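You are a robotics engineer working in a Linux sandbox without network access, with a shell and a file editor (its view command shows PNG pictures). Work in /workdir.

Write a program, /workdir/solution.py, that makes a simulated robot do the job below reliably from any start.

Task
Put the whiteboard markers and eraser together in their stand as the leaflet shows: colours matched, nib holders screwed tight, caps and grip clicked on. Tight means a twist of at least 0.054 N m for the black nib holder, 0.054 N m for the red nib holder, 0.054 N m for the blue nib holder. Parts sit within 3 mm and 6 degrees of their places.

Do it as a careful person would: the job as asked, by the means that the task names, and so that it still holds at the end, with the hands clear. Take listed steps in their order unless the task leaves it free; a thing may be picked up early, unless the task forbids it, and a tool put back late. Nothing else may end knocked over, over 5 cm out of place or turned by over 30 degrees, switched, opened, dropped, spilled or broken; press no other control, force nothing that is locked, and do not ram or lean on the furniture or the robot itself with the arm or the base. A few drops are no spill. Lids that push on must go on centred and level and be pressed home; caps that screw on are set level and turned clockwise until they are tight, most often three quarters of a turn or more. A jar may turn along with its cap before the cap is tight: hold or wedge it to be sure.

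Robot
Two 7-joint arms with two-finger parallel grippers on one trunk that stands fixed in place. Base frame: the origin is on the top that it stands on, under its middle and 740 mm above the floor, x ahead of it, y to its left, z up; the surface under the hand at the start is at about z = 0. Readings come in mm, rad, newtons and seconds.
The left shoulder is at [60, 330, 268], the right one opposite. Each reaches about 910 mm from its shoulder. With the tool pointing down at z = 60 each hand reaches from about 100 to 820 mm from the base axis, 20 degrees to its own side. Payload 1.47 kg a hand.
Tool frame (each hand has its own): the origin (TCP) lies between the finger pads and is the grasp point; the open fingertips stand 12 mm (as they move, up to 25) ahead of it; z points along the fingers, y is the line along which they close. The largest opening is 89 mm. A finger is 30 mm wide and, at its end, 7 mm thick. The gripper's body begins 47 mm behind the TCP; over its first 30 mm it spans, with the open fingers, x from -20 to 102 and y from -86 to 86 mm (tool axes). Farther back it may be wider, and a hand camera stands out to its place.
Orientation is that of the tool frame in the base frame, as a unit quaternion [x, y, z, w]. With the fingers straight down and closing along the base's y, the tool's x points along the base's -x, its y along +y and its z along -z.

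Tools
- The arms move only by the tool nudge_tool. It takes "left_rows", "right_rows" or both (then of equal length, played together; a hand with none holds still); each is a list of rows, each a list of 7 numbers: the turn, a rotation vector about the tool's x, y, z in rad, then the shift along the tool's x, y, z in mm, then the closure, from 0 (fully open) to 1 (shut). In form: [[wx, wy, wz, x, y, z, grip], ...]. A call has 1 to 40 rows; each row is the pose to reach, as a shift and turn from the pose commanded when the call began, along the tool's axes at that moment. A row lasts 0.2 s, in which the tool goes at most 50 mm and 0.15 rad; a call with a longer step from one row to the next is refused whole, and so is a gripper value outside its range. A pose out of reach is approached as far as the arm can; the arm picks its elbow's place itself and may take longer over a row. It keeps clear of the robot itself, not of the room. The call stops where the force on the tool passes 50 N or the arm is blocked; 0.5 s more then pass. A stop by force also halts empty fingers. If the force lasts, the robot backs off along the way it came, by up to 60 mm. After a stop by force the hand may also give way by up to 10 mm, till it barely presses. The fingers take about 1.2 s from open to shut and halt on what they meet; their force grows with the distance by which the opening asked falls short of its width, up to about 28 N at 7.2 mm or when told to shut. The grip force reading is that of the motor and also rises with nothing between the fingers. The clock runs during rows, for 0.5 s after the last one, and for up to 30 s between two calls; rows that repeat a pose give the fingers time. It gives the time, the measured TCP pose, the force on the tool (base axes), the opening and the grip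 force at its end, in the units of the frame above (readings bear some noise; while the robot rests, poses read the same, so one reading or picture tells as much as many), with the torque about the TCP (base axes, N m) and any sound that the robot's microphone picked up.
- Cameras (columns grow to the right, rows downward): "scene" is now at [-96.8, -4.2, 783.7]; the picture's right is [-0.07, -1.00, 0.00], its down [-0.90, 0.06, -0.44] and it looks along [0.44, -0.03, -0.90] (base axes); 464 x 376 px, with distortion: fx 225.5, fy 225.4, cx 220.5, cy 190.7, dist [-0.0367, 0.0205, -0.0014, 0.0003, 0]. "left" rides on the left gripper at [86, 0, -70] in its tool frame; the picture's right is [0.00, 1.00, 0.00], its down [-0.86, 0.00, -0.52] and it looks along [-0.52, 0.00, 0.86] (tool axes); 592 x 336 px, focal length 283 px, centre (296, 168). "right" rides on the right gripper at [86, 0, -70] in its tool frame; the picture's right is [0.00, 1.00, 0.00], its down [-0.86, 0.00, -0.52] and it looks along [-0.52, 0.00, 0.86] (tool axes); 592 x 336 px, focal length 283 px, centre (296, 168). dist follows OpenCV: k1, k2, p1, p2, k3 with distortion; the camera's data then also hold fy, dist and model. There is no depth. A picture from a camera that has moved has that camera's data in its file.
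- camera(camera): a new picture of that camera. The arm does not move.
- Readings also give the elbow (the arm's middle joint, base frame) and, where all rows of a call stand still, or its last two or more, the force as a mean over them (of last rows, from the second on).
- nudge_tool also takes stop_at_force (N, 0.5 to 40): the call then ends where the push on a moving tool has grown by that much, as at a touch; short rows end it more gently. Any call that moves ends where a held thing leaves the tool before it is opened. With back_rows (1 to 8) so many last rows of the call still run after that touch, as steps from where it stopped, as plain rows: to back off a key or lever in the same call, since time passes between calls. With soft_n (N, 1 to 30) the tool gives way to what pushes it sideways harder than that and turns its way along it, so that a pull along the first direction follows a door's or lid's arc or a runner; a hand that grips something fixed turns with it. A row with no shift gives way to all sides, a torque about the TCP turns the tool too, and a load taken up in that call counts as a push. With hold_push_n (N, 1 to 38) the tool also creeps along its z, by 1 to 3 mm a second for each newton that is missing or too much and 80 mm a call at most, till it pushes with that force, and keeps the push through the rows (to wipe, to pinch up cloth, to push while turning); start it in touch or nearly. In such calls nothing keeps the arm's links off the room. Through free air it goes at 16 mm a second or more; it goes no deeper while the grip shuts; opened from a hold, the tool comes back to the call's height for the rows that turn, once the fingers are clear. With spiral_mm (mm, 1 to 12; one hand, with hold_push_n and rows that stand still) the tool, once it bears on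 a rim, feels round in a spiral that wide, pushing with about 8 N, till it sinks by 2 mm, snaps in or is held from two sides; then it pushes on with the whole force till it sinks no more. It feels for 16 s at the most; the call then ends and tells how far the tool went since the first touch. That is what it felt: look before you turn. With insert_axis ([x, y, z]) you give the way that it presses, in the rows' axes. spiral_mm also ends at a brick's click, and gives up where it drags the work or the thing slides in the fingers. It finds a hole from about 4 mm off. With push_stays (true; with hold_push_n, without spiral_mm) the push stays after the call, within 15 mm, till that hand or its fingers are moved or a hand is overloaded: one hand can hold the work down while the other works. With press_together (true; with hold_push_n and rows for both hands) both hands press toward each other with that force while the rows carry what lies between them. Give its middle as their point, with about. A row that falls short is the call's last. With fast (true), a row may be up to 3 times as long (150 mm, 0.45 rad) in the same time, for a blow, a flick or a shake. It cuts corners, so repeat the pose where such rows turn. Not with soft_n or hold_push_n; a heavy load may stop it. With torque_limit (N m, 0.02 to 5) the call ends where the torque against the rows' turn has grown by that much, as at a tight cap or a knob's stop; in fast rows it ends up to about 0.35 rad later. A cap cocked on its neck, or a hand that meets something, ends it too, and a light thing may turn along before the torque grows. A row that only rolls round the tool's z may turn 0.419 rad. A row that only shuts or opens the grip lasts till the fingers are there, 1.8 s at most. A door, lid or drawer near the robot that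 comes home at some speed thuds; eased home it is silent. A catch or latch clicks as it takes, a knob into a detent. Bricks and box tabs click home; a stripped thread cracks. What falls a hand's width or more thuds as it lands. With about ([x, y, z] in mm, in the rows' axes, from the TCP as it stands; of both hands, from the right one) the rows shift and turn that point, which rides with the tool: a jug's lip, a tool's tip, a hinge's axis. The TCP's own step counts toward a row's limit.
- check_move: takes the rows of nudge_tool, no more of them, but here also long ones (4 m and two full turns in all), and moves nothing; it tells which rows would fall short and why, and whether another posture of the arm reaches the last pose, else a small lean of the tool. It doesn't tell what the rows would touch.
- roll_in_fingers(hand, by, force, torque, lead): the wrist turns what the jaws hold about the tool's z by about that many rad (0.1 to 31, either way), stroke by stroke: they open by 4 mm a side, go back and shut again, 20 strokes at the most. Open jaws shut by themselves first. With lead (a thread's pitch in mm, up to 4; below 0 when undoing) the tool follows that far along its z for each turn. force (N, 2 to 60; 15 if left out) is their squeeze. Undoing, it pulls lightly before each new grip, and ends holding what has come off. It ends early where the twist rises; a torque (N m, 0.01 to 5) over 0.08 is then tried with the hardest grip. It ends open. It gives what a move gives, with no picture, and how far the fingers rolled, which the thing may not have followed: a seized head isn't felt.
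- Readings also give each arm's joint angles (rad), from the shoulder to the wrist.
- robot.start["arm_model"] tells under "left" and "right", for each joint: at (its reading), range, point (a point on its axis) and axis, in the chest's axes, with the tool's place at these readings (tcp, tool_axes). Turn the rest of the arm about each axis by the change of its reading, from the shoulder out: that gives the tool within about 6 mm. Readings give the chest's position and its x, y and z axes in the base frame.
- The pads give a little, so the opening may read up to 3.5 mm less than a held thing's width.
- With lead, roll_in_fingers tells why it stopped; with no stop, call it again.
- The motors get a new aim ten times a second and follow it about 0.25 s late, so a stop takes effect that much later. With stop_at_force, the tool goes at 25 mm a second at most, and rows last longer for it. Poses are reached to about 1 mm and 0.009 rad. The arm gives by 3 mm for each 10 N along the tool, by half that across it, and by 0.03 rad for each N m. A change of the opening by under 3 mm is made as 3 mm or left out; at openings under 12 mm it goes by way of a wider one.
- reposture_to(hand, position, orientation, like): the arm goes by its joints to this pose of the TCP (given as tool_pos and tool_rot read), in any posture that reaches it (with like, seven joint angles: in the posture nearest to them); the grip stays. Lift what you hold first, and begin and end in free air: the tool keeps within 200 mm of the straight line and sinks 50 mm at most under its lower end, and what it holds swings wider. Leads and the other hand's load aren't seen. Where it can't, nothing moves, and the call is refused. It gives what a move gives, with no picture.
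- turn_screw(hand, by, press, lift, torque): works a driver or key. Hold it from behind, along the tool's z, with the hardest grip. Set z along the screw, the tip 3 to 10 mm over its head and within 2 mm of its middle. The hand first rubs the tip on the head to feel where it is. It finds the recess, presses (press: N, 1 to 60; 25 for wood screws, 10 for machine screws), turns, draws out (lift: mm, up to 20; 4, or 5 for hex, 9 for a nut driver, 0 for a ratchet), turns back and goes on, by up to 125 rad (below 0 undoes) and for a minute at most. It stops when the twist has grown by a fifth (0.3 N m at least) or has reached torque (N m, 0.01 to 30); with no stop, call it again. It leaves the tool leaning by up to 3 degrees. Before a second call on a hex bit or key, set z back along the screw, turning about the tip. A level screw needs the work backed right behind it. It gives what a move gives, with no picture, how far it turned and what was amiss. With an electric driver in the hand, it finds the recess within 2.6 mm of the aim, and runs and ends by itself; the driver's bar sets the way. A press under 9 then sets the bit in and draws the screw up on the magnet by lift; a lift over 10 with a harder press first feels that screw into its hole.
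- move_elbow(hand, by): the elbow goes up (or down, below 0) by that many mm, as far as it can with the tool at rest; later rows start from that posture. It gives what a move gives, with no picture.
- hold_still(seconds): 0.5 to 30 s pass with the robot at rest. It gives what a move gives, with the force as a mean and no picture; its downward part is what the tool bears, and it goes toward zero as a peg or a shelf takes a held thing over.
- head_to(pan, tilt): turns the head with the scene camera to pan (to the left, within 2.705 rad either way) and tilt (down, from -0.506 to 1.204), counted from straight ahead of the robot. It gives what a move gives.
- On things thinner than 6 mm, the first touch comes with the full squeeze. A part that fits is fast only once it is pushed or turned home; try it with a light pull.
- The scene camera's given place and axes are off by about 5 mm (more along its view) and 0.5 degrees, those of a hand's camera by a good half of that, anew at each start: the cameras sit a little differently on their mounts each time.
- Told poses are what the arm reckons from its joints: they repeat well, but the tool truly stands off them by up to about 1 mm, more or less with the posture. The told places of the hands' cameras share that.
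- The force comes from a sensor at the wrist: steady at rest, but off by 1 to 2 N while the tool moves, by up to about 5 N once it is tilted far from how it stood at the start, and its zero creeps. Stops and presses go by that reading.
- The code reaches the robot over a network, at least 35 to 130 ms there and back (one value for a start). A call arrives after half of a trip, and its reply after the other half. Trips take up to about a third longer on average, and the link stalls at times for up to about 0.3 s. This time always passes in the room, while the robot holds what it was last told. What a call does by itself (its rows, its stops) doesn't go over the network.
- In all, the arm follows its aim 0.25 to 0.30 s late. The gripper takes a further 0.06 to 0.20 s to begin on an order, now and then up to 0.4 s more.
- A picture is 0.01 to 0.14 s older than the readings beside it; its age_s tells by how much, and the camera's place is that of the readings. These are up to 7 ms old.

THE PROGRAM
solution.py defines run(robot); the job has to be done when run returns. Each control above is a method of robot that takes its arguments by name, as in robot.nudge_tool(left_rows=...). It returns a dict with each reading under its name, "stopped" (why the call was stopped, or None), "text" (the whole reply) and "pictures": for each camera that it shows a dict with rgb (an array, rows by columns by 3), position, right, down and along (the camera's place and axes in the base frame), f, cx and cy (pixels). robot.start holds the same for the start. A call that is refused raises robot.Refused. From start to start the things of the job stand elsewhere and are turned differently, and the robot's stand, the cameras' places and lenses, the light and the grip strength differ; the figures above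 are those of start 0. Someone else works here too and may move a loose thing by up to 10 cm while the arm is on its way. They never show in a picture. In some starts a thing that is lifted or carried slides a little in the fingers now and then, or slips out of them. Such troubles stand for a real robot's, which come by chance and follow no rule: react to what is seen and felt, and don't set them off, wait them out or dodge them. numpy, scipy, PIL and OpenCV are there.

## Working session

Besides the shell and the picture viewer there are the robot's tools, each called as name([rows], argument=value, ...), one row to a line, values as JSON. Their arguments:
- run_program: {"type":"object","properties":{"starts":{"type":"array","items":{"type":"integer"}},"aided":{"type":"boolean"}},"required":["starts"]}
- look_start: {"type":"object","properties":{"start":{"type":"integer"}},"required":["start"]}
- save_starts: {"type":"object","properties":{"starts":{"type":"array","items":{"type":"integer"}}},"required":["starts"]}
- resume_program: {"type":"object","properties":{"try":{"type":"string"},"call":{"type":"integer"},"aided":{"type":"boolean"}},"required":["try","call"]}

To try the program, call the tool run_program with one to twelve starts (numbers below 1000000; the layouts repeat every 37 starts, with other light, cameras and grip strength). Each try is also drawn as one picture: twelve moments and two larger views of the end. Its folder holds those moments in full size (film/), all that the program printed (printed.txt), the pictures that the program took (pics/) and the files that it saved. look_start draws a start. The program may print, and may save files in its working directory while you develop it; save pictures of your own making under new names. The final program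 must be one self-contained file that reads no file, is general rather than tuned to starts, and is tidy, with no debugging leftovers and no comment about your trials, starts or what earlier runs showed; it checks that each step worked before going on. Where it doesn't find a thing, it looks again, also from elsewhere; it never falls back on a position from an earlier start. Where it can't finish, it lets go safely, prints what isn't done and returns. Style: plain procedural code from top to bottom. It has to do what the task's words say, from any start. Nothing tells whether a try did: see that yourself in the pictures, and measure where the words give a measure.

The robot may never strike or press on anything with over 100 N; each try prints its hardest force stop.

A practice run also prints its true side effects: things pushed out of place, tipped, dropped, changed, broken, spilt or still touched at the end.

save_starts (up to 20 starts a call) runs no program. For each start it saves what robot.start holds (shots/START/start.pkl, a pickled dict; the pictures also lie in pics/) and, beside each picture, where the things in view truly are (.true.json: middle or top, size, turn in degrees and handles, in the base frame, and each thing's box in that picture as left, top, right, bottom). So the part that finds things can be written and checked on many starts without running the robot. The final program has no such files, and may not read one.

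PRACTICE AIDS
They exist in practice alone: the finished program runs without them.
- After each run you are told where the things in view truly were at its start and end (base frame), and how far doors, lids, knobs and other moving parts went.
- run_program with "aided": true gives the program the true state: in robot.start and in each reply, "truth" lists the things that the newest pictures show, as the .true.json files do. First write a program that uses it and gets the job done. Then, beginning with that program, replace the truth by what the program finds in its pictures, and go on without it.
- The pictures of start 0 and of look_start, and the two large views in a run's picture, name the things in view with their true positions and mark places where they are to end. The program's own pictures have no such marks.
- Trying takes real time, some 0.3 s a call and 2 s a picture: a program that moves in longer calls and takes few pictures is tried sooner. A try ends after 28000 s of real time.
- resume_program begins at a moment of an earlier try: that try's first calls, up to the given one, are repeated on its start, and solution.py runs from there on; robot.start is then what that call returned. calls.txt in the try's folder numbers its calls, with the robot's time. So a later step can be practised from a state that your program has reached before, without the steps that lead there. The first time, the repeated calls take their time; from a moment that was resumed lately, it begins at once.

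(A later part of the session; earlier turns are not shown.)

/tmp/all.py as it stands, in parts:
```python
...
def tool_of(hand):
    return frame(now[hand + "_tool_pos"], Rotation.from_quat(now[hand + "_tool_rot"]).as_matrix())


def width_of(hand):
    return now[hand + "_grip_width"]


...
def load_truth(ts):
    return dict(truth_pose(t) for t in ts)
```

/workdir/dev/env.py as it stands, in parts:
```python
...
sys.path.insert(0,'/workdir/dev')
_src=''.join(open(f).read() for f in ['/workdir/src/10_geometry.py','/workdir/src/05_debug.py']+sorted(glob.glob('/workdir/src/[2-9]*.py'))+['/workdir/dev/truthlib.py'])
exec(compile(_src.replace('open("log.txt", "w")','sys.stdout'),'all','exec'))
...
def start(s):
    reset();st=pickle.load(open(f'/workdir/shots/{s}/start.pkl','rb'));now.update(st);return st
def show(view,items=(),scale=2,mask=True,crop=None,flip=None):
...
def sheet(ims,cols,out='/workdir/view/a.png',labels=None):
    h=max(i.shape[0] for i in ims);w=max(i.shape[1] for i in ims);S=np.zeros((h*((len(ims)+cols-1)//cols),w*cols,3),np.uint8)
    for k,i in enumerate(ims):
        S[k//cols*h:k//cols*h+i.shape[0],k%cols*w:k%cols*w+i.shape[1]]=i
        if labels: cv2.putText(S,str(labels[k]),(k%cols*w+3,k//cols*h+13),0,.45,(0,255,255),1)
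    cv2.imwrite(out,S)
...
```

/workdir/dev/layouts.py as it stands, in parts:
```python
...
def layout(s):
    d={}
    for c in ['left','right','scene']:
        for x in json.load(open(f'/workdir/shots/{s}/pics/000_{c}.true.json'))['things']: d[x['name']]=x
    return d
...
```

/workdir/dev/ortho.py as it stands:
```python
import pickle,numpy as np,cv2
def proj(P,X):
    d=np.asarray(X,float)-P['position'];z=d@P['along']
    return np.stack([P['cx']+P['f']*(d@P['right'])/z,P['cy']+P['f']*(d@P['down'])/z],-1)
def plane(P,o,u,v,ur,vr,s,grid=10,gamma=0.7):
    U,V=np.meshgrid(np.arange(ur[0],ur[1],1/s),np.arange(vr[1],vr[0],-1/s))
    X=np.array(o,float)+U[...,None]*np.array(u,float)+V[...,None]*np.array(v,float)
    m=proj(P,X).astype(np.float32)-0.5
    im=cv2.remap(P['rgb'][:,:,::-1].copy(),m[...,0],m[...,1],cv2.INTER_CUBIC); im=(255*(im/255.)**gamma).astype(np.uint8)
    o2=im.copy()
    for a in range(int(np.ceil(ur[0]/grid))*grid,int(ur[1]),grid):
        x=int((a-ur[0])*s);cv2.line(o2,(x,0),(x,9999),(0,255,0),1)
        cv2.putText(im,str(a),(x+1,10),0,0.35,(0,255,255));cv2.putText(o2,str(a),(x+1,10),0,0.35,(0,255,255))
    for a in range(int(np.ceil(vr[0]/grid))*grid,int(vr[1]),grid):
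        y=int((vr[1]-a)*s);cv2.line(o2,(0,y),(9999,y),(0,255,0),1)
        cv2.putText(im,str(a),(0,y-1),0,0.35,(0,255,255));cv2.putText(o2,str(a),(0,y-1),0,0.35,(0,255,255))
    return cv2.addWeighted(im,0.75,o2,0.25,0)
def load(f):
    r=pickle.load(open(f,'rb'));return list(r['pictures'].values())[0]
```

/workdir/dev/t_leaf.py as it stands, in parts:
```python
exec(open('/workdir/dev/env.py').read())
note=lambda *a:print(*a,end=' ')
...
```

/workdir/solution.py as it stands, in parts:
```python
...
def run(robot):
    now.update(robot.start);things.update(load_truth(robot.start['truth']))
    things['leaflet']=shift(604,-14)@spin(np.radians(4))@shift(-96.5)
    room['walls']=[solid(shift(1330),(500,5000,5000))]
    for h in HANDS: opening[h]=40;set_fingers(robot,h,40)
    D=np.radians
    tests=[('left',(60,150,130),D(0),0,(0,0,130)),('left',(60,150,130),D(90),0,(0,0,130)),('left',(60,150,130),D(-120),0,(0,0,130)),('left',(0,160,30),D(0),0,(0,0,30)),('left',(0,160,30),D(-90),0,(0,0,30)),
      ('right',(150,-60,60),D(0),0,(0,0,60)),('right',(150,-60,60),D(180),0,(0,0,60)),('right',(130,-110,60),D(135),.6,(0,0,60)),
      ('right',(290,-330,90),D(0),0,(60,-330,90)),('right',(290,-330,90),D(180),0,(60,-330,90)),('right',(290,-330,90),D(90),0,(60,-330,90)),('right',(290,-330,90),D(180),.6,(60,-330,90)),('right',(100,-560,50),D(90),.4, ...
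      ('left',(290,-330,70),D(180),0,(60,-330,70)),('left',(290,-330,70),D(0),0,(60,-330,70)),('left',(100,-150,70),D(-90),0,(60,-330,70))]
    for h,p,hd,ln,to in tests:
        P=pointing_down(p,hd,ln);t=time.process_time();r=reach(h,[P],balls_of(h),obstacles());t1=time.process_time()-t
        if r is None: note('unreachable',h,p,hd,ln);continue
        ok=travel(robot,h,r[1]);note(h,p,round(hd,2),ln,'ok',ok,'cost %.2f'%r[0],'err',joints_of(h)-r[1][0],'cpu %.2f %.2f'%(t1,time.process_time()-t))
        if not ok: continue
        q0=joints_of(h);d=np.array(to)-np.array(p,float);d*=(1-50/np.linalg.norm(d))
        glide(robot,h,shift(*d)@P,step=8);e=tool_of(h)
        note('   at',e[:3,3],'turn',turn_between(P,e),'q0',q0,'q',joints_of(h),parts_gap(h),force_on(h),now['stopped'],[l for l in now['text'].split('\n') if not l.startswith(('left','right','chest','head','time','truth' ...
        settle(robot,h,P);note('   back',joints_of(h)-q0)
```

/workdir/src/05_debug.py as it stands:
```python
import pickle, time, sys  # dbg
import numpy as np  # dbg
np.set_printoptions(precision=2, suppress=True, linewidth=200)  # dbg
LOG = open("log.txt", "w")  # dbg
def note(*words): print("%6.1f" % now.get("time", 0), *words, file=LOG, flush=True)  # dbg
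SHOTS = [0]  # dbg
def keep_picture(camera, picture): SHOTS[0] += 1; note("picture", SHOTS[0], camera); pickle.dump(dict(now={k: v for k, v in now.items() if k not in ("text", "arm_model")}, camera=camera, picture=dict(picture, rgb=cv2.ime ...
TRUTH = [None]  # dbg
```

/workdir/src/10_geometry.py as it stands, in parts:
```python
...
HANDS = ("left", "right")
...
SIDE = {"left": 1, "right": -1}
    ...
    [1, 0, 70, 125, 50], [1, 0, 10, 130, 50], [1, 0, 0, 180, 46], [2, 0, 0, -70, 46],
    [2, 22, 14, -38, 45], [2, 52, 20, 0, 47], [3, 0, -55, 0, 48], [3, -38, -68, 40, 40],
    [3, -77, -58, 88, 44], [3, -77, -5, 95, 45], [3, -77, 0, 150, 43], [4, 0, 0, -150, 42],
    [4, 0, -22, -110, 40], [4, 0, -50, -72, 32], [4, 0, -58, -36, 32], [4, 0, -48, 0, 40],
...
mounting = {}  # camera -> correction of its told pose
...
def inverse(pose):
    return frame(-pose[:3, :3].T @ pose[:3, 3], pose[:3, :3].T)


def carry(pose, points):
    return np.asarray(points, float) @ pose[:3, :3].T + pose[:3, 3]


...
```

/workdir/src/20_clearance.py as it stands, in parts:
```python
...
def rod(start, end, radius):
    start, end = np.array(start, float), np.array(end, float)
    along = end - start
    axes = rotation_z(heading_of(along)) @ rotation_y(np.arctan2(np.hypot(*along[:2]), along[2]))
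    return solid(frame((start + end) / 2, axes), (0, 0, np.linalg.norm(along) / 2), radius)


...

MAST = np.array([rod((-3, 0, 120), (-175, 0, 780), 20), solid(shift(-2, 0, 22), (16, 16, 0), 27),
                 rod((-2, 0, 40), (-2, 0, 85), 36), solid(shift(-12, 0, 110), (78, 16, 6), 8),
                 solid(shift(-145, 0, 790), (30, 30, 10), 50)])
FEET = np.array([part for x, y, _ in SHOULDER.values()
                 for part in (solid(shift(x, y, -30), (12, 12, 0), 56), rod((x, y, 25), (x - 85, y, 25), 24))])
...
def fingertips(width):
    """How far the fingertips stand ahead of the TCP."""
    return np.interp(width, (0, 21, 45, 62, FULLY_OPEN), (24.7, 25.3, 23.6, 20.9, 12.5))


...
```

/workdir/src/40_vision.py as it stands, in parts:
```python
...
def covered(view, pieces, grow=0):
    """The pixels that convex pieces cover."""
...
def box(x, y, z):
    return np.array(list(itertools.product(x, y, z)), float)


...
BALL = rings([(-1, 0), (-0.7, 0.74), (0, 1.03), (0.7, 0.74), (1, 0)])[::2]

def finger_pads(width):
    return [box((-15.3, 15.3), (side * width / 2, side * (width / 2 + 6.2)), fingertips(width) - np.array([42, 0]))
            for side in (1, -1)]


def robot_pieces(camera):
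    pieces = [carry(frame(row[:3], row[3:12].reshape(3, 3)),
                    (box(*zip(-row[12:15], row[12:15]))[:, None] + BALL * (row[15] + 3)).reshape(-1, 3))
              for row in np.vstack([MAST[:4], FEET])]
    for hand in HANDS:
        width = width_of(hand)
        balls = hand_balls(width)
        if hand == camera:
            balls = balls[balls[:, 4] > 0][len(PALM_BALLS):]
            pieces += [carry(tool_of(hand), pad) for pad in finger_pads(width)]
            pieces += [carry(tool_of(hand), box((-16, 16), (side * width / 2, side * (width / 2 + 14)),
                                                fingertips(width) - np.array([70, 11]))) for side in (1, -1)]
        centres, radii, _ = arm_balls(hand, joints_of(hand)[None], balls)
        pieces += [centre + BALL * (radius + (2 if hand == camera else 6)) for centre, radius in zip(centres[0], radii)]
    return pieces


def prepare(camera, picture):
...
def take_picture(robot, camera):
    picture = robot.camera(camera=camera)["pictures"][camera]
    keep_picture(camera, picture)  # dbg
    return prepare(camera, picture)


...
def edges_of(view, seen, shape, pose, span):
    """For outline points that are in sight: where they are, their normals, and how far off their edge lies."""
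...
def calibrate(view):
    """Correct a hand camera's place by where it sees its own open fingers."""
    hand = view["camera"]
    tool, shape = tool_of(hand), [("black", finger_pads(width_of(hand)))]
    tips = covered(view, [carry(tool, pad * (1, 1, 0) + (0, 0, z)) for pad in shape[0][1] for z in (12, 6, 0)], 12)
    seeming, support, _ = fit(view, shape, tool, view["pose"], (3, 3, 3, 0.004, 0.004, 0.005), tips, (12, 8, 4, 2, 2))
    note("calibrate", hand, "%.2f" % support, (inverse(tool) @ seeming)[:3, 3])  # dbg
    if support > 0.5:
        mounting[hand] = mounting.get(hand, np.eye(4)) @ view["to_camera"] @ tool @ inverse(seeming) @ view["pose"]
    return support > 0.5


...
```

View /workdir/view/a.png

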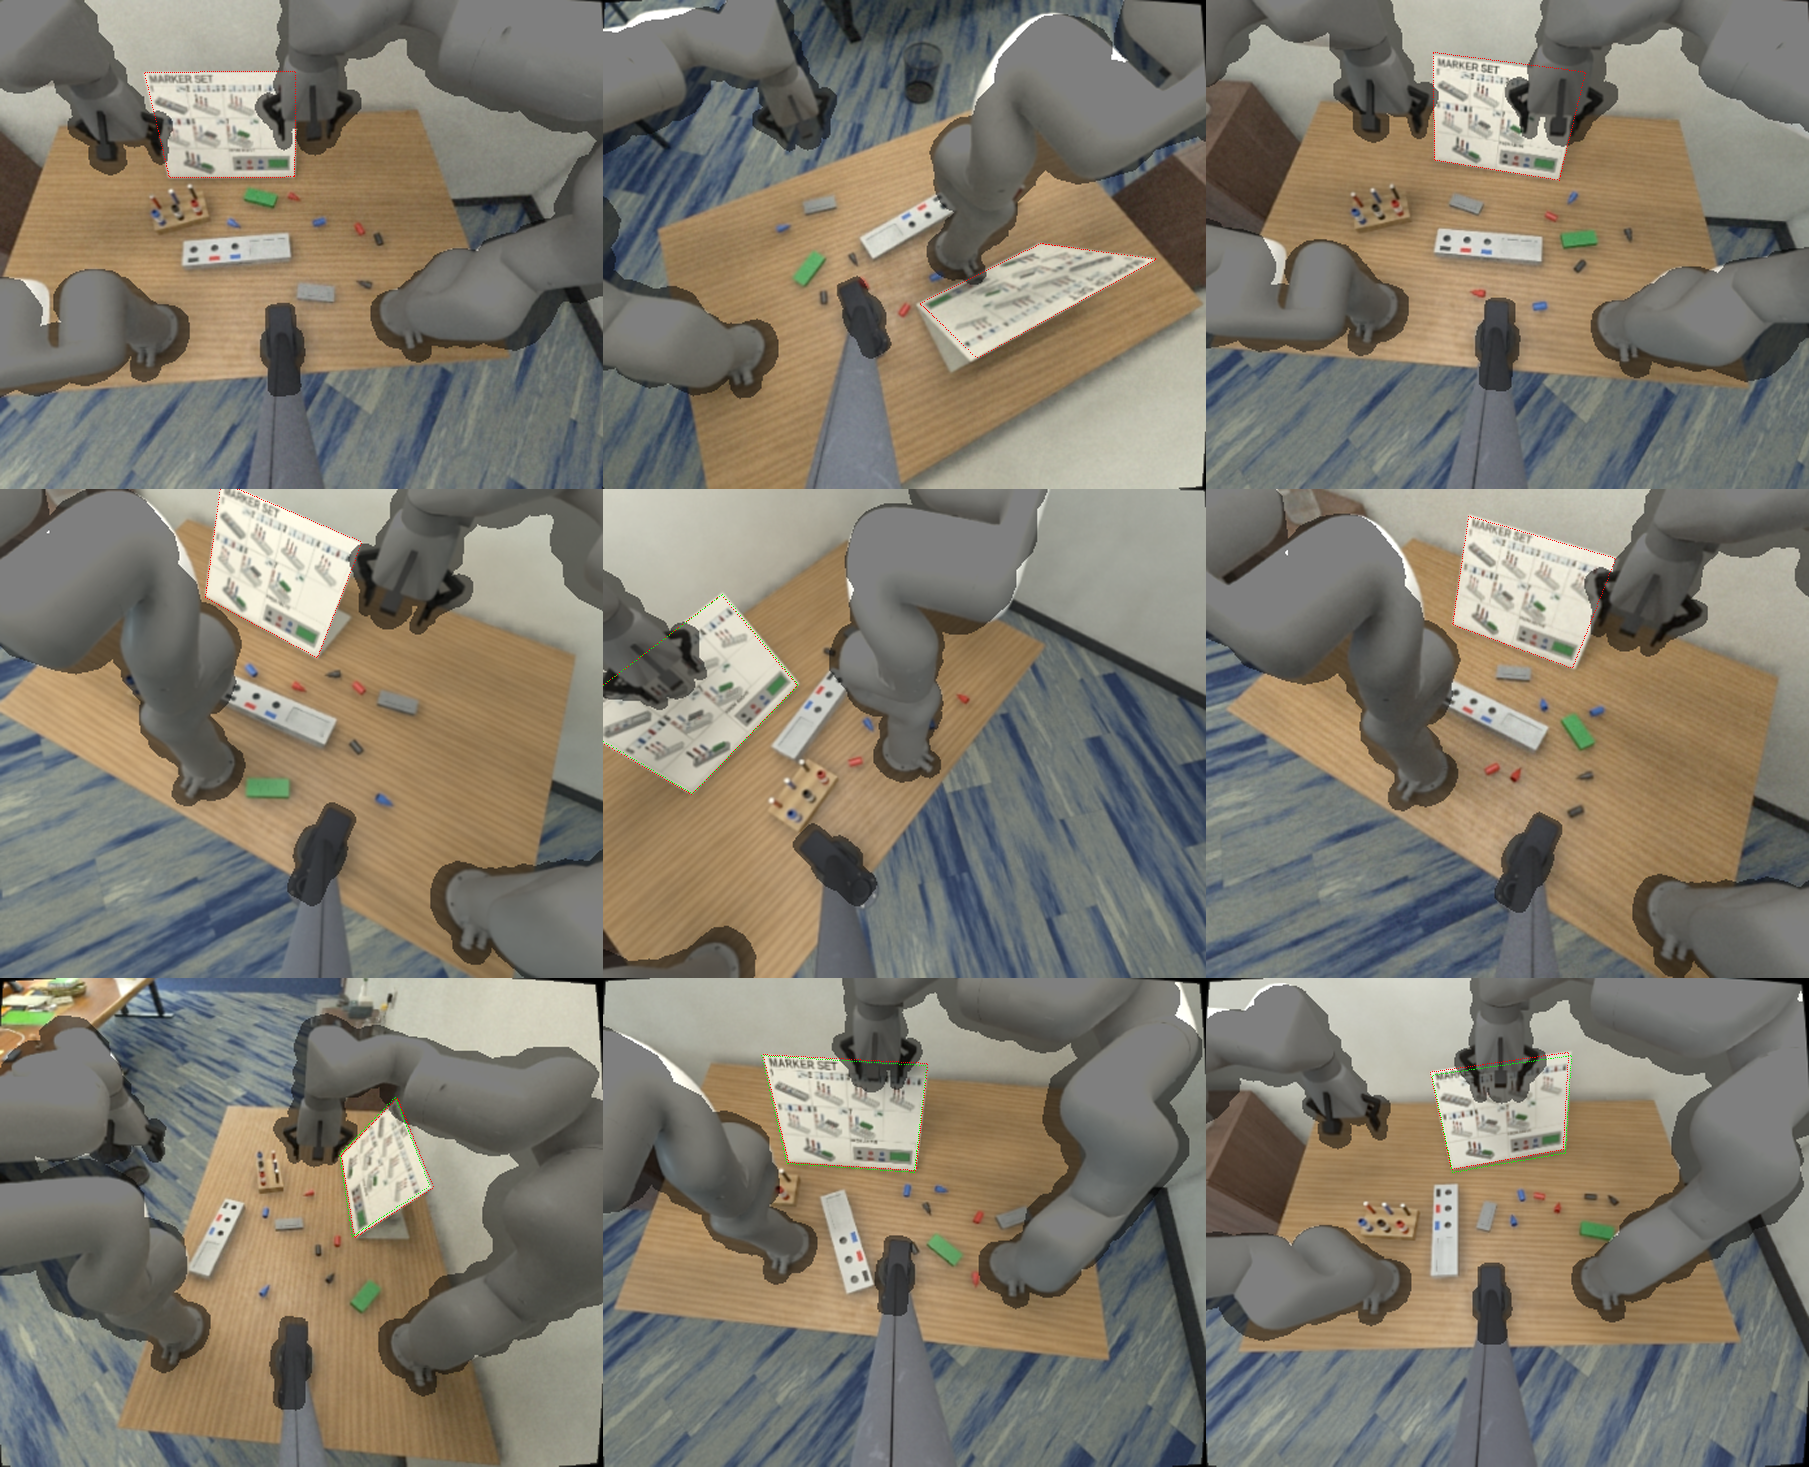

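```bash
cd /workdir; python3 - <<'EOF'
p='/workdir/src/10_geometry.py';s=open(p).read()
s=s.replace("[3, 0, -55, 0, 48], [3, -38, -68, 40, 40],\n    [3, -77, -58, 88, 44],","[3, 0, -60, 0, 48], [3, -38, -72, 36, 42],\n    [3, -77, -66, 76, 46],").replace("[3, -77, -5, 95, 45]","[3, -77, -5, 85, 47]")
open(p,'w').write(s)
p='/workdir/src/40_vision.py';s=open(p).read()
s=s.replace("for row in np.vstack([MAST[:4], FEET])]","for row in np.vstack([MAST[1:4], FEET])]\n    pieces += [spot + BALL * 28 for spot in np.linspace(*POLE, 25)]")
open(p,'w').write(s)
p='/workdir/src/20_clearance.py';s=open(p).read()
s=s.replace("MAST = np.array([rod((-3, 0, 120), (-175, 0, 780), 20),","POLE = np.array([(-3.0, 0, 120), (-175, 0, 780)])\nMAST = np.array([rod(*POLE, 20),")
open(p,'w').write(s)
EOF
cat > dev/t_cal.py <<'EOF'
exec(open('/workdir/dev/env.py').read())
note=lambda *a:None
ims=[];M=[];E=[]
for s in range(37):
    st=start(s);T=load_truth(layout(s).values())
    for h in HANDS:
        v=prepare(h,st['pictures'][h]);ok=calibrate(v);m=mounting.get(h)
        if not ok: print(s,h,'fail');continue
        v2=prepare(h,st['pictures'][h]);ed,_=edges_of(v2,np.ones_like(v['seen']),[('black',finger_pads(width_of(h)))],tool_of(h),2)
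        M.append(np.r_[m[:3,3],np.degrees(Rotation.from_matrix(m[:3,:3]).as_rotvec())]);E.append(np.c_[carry(inverse(tool_of(h)),ed[:,:3]),ed[:,5]])
        if len(ims)<6: ims.append(show(v2,[([('black',finger_pads(width_of(h)))],tool_of(h),(0,0,255))],4,False,(carry(tool_of(h),(0,46*SIDE[h],0)),230)))
M=np.array(M);print(len(M),M.mean(0),M.std(0));sheet(ims,3)
E=np.vstack(E);E[:,1]=abs(E[:,1]);K=np.round(E[:,:3]/[5,3,5]).astype(int)
for k in np.unique(K,axis=0):
    e=E[(K==k).all(1)];print(e[:,:3].mean(0),len(e),'%.2f %.2f'%(np.nanmedian(e[:,3]),np.nanstd(e[:,3])))
EOF
python3 dev/t_cal.py 2>&1 | grep -v Warn
```

```text
  e=E[(K==k).all(1)];print(e[:,:3].mean(0),len(e),'%.2f %.2f'%(np.nanmedian(e[:,3]),np.nanstd(e[:,3])))
  var = nanvar(a, axis=axis, dtype=dtype, out=out, ddof=ddof,
1 left fail
36 left fail
72 [ 0.05  0.69  1.33  0.   -0.   -0.02] [1.74 1.82 3.29 0.03 0.05 0.08]
[-15.3   44.38 -18.42] 54 0.47 0.37
[-15.3   44.39 -14.43] 445 0.54 0.38
[-15.3   44.39  -9.91] 993 0.48 0.39
[-15.3   44.39  -4.99] 1061 0.43 0.35
[-15.3   44.39   0.  ] 1050 0.41 0.44
[-15.3   44.39   5.  ] 1059 0.38 0.33
[-14.9   44.39  10.65] 1432 0.05 0.48
[-13.83  44.4   12.5 ] 27 -0.23 0.30
[-9.91 44.39 12.5 ] 594 -0.01 0.31
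[-9.84 44.41 12.5 ] 45 -0.01 0.12
[-5.02 44.39 12.5 ] 627 0.02 0.22
[-5.06 44.41 12.5 ] 43 0.04 0.40
[-0.03 44.39 12.5 ] 621 0.02 0.22
[ 0.15 44.41 12.5 ] 48 0.05 0.13
[  2.26  50.6  -29.5 ] 1 nan nan
[ 5.   44.39 12.5 ] 614 0.04 0.29
[ 4.88 44.4  12.5 ] 59 0.04 0.12
[  5.73  50.58 -29.5 ] 98 -0.24 0.00
[10.02 44.39 12.5 ] 618 -0.01 0.74
[10.08 44.42 12.5 ] 57 0.01 0.44
[ 10.43  50.59 -29.5 ] 256 -2.19 0.00
[14.66 44.94 12.5 ] 706 -2.81 0.87
[14.48 44.91 12.5 ] 67 -2.72 0.77
[15.3  47.98 12.5 ] 537 -2.81 0.75
[15.3  48.02 12.5 ] 39 -2.87 0.91
[ 14.73  50.59 -28.9 ] 609 2.89 0.31
[ 15.3   50.59 -24.99] 1138 2.84 0.43
[ 15.3   50.59 -19.99] 1139 2.74 0.59
[ 15.3   50.59 -15.  ] 1144 2.66 0.60
[ 15.3   50.59 -10.  ] 1142 2.59 0.62
[15.3  50.59 -4.99] 1147 0.61 0.94
[15.3  50.59  0.01] 1142 0.23 0.35
[15.3  50.59  5.01] 1143 0.19 0.33
[15.3  50.51 10.37] 1339 -0.03 1.12
[15.3  50.01 12.5 ] 17 -2.70 0.47
```

View /workdir/view/a.png

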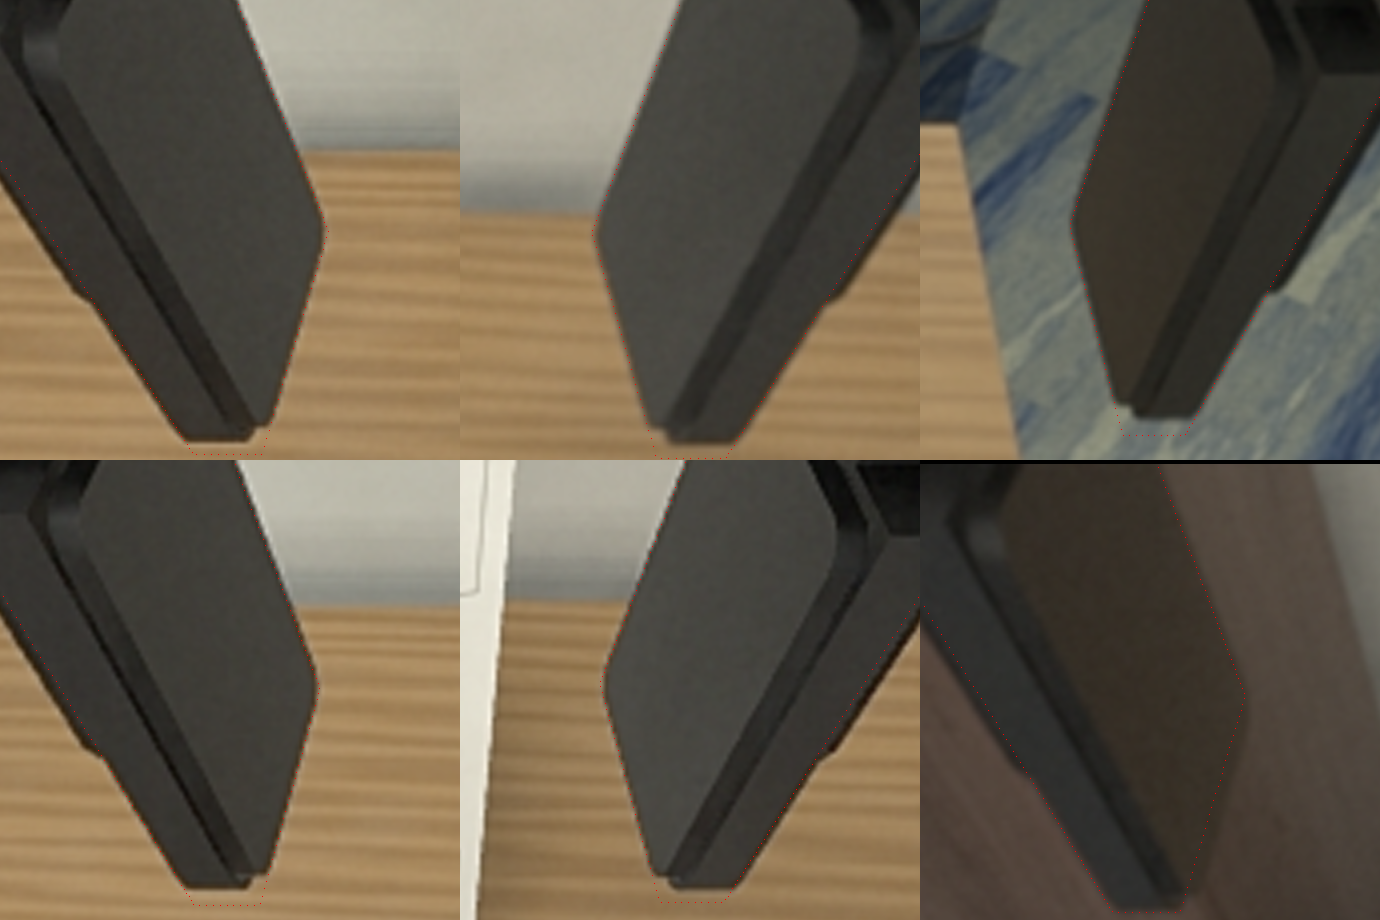

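```bash
cd /workdir; python3 - <<'EOF'
p='/workdir/src/40_vision.py';s=open(p).read()
a=s.index('def finger_pads');b=s.index('def robot_pieces')
s=s[:a]+'''def finger_pads(width):
    tips = fingertips(width)
    rim = [(end * x, tips - back) for end in (1, -1) for x, back in ((15.4, 42), (15.4, 3.2), (14.5, 1), (12.3, 0))]
    return [np.array([(x, side * y, z) for x, z in rim for y in (width / 2, width / 2 + 6.2)]) for side in (1, -1)]


'''+s[b:]
s=s.replace('''tips = covered(view, [carry(tool, pad * (1, 1, 0) + (0, 0, z)) for pad in shape[0][1] for z in (12, 6, 0)], 12)''','''tips = covered(view, [carry(tool, np.maximum(pad, (-99, -99, 1))) for pad in shape[0][1]], 14)
    tips *= 1 - covered(view, [carry(tool, box((14, 16), (side * 49, side * 60), (-30, -5))) for side in (1, -1)], 10)''')
open(p,'w').write(s)
EOF
python3 dev/t_cal.py 2>&1 | grep -v -i 'Warn\|nan'
```

```text
1 left fail
36 left fail
72 [ 0.06  0.65  1.25 -0.01 -0.   -0.02] [1.77 1.87 3.31 0.03 0.04 0.1 ]
[-15.4   44.38 -18.44] 54 0.38 0.41
[-15.4   44.39 -14.41] 447 0.34 0.33
[-15.4   44.39  -9.91] 1017 0.30 0.27
[-15.4   44.39  -5.01] 1076 0.27 0.25
[-15.4   44.39  -0.01] 1085 0.26 0.39
[-15.4   44.39   5.  ] 1077 0.23 0.26
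[-14.67  44.39  10.19] 1164 0.30 0.27
[-10.12  44.39  12.49] 619 -0.04 0.31
[-9.9  44.41 12.5 ] 52 -0.06 0.16
[-5.03 44.39 12.5 ] 626 -0.03 0.22
[-5.19 44.41 12.5 ] 54 -0.03 0.13
[-0.02 44.39 12.5 ] 611 -0.03 0.22
[-0.04 44.41 12.5 ] 51 0.00 0.12
[ 4.98 44.39 12.5 ] 622 -0.00 0.25
[ 4.96 44.4  12.5 ] 51 0.01 0.11
[  5.72  50.58 -29.5 ] 94 -1.42 0.67
[10.02 44.39 12.5 ] 612 -0.05 0.60
[ 9.63 44.41 12.5 ] 52 -0.00 0.40
[14.14 45.06 11.66] 630 -1.33 1.13
[14.5  47.99 11.5 ] 583 0.01 0.26
[ 14.85  50.59 -28.89] 629 2.83 0.21
[ 15.4   50.59 -25.01] 1163 2.78 0.42
[ 15.4   50.59 -20.01] 1177 2.66 0.56
[ 15.4   50.59 -14.99] 1174 2.57 0.62
[ 15.4   50.59 -10.  ] 1171 2.51 0.64
[15.4  50.59 -4.99] 1174 0.49 0.91
[15.4  50.59  0.01] 1172 0.26 0.28
[15.4  50.59  5.  ] 1171 0.21 0.26
[15.05 50.46  9.73] 909 0.17 0.28
```

```bash
cd /workdir; python3 - <<'EOF'
import sys;sys.path.insert(0,'dev')
from ortho import *
P=load('runs/014_start2/c6.pkl');o=np.array([269.8,84.6,0]);d=o-P['position'];d[2]=0;d/=np.linalg.norm(d);u=np.array([d[1],-d[0],0])
ims=[plane(P,o,u,[0,0,1],(-20,20),(25,150),7,5)]
P=load('runs/014_start2/c2.pkl');d=o-P['position'];d[2]=0;d/=np.linalg.norm(d);u=np.array([d[1],-d[0],0])
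ims.append(plane(P,o,u,[0,0,1],(-20,20),(25,150),7,5))
for o in([266.8,142.5,0],[263.7,200.4,0]):
    o=np.array(o);d=o-P['position'];d[2]=0;d/=np.linalg.norm(d);u=np.array([d[1],-d[0],0])
    ims.append(plane(P,o,u,[0,0,1],(-20,20),(25,150),7,5))
cv2.imwrite('view/a.png',np.hstack(ims))
EOF
grep -h -i "heard" runs/*/log.txt | cut -c1-260 | head -8
```

```text
press 375.5 [266.6, -7.0, 73.2] [-3.1, -10.8, 29.5] [-0.28, 0.21, -0.1] 43.9 27.5 heard: snap
press 337.1 [269.2, 83.6, 165.0] [-0.2, 0.2, 14.8] [-0.12, 0.06, 0.0] 0.0 22.2 heard: snap
```

View /workdir/view/a.png

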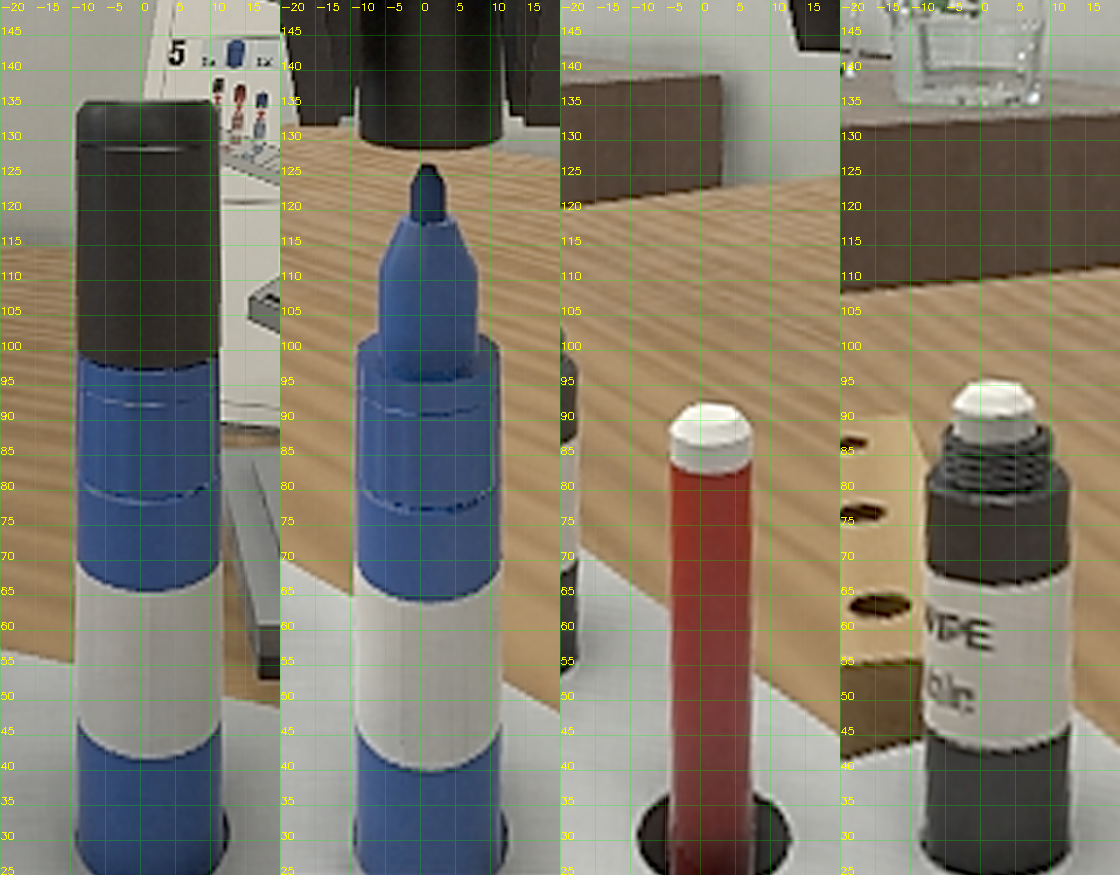

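```bash
cd /workdir; ls -la . src dev view | head -120; wc -l src/*
```

```text
.:
total 68
drwxr-xr-x  9 agent agent  4096 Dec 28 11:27 .
drwxr-xr-x 22 root  root   4096 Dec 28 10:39 ..
drwxr-xr-x  2 agent agent  4096 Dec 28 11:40 dev
drwxr-xr-x  2 agent agent  4096 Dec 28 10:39 pics
drwxr-xr-x 16 agent agent  4096 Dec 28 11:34 runs
drwxr-xr-x 39 agent agent  4096 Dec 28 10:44 shots
-rw-r--r--  1 agent agent 27367 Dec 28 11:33 solution.py
drwxr-xr-x  2 agent agent  4096 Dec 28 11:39 src
drwxr-xr-x  3 agent agent  4096 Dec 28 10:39 start0
drwxr-xr-x  2 agent agent  4096 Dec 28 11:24 view

dev:
total 96
drwxr-xr-x 2 agent agent  4096 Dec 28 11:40 .
drwxr-xr-x 9 agent agent  4096 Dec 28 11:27 ..
-rw-r--r-- 1 agent agent  2287 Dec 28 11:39 env.py
-rw-r--r-- 1 agent agent  1053 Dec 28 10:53 exp0.py
-rw-r--r-- 1 agent agent   732 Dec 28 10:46 flip.py
-rw-r--r-- 1 agent agent  2425 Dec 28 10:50 kin0.py
-rw-r--r-- 1 agent agent  1850 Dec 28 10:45 layouts.py
-rw-r--r-- 1 agent agent  1629 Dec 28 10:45 lib0.py
-rw-r--r-- 1 agent agent  1189 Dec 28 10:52 ortho.py
-rw-r--r-- 1 agent agent  1895 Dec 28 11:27 ov.py
-rw-r--r-- 1 agent agent  1866 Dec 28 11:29 ov2.py
-rw-r--r-- 1 agent agent 31880 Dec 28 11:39 rooms.pkl
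-rw-r--r-- 1 agent agent   455 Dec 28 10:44 sheet.py
-rw-r--r-- 1 agent agent   992 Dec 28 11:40 t_cal.py
-rw-r--r-- 1 agent agent   786 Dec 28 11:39 t_leaf.py
-rw-r--r-- 1 agent agent  1541 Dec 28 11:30 tab.py
-rw-r--r-- 1 agent agent   522 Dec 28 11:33 truthlib.py

src:
total 64
drwxr-xr-x 2 agent agent  4096 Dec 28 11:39 .
drwxr-xr-x 9 agent agent  4096 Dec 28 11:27 ..
-rw-r--r-- 1 agent agent   746 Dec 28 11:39 05_debug.py
-rw-r--r-- 1 agent agent  9657 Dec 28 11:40 10_geometry.py
-rw-r--r-- 1 agent agent  6648 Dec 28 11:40 20_clearance.py
-rw-r--r-- 1 agent agent  8462 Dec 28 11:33 30_motion.py
-rw-r--r-- 1 agent agent 17219 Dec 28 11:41 40_vision.py

view:
total 10628
drwxr-xr-x 2 agent agent    4096 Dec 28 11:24 .
drwxr-xr-x 9 agent agent    4096 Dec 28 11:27 ..
-rw-r--r-- 1 agent agent 1166567 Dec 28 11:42 a.png
-rw-r--r-- 1 agent agent 3963102 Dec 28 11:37 b.png
-rw-r--r-- 1 agent agent 2622925 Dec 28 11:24 c.png
-rw-r--r-- 1 agent agent 3113211 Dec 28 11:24 d.png
    8 src/05_debug.py
  236 src/10_geometry.py
  133 src/20_clearance.py
  195 src/30_motion.py
  318 src/40_vision.py
  890 total
```

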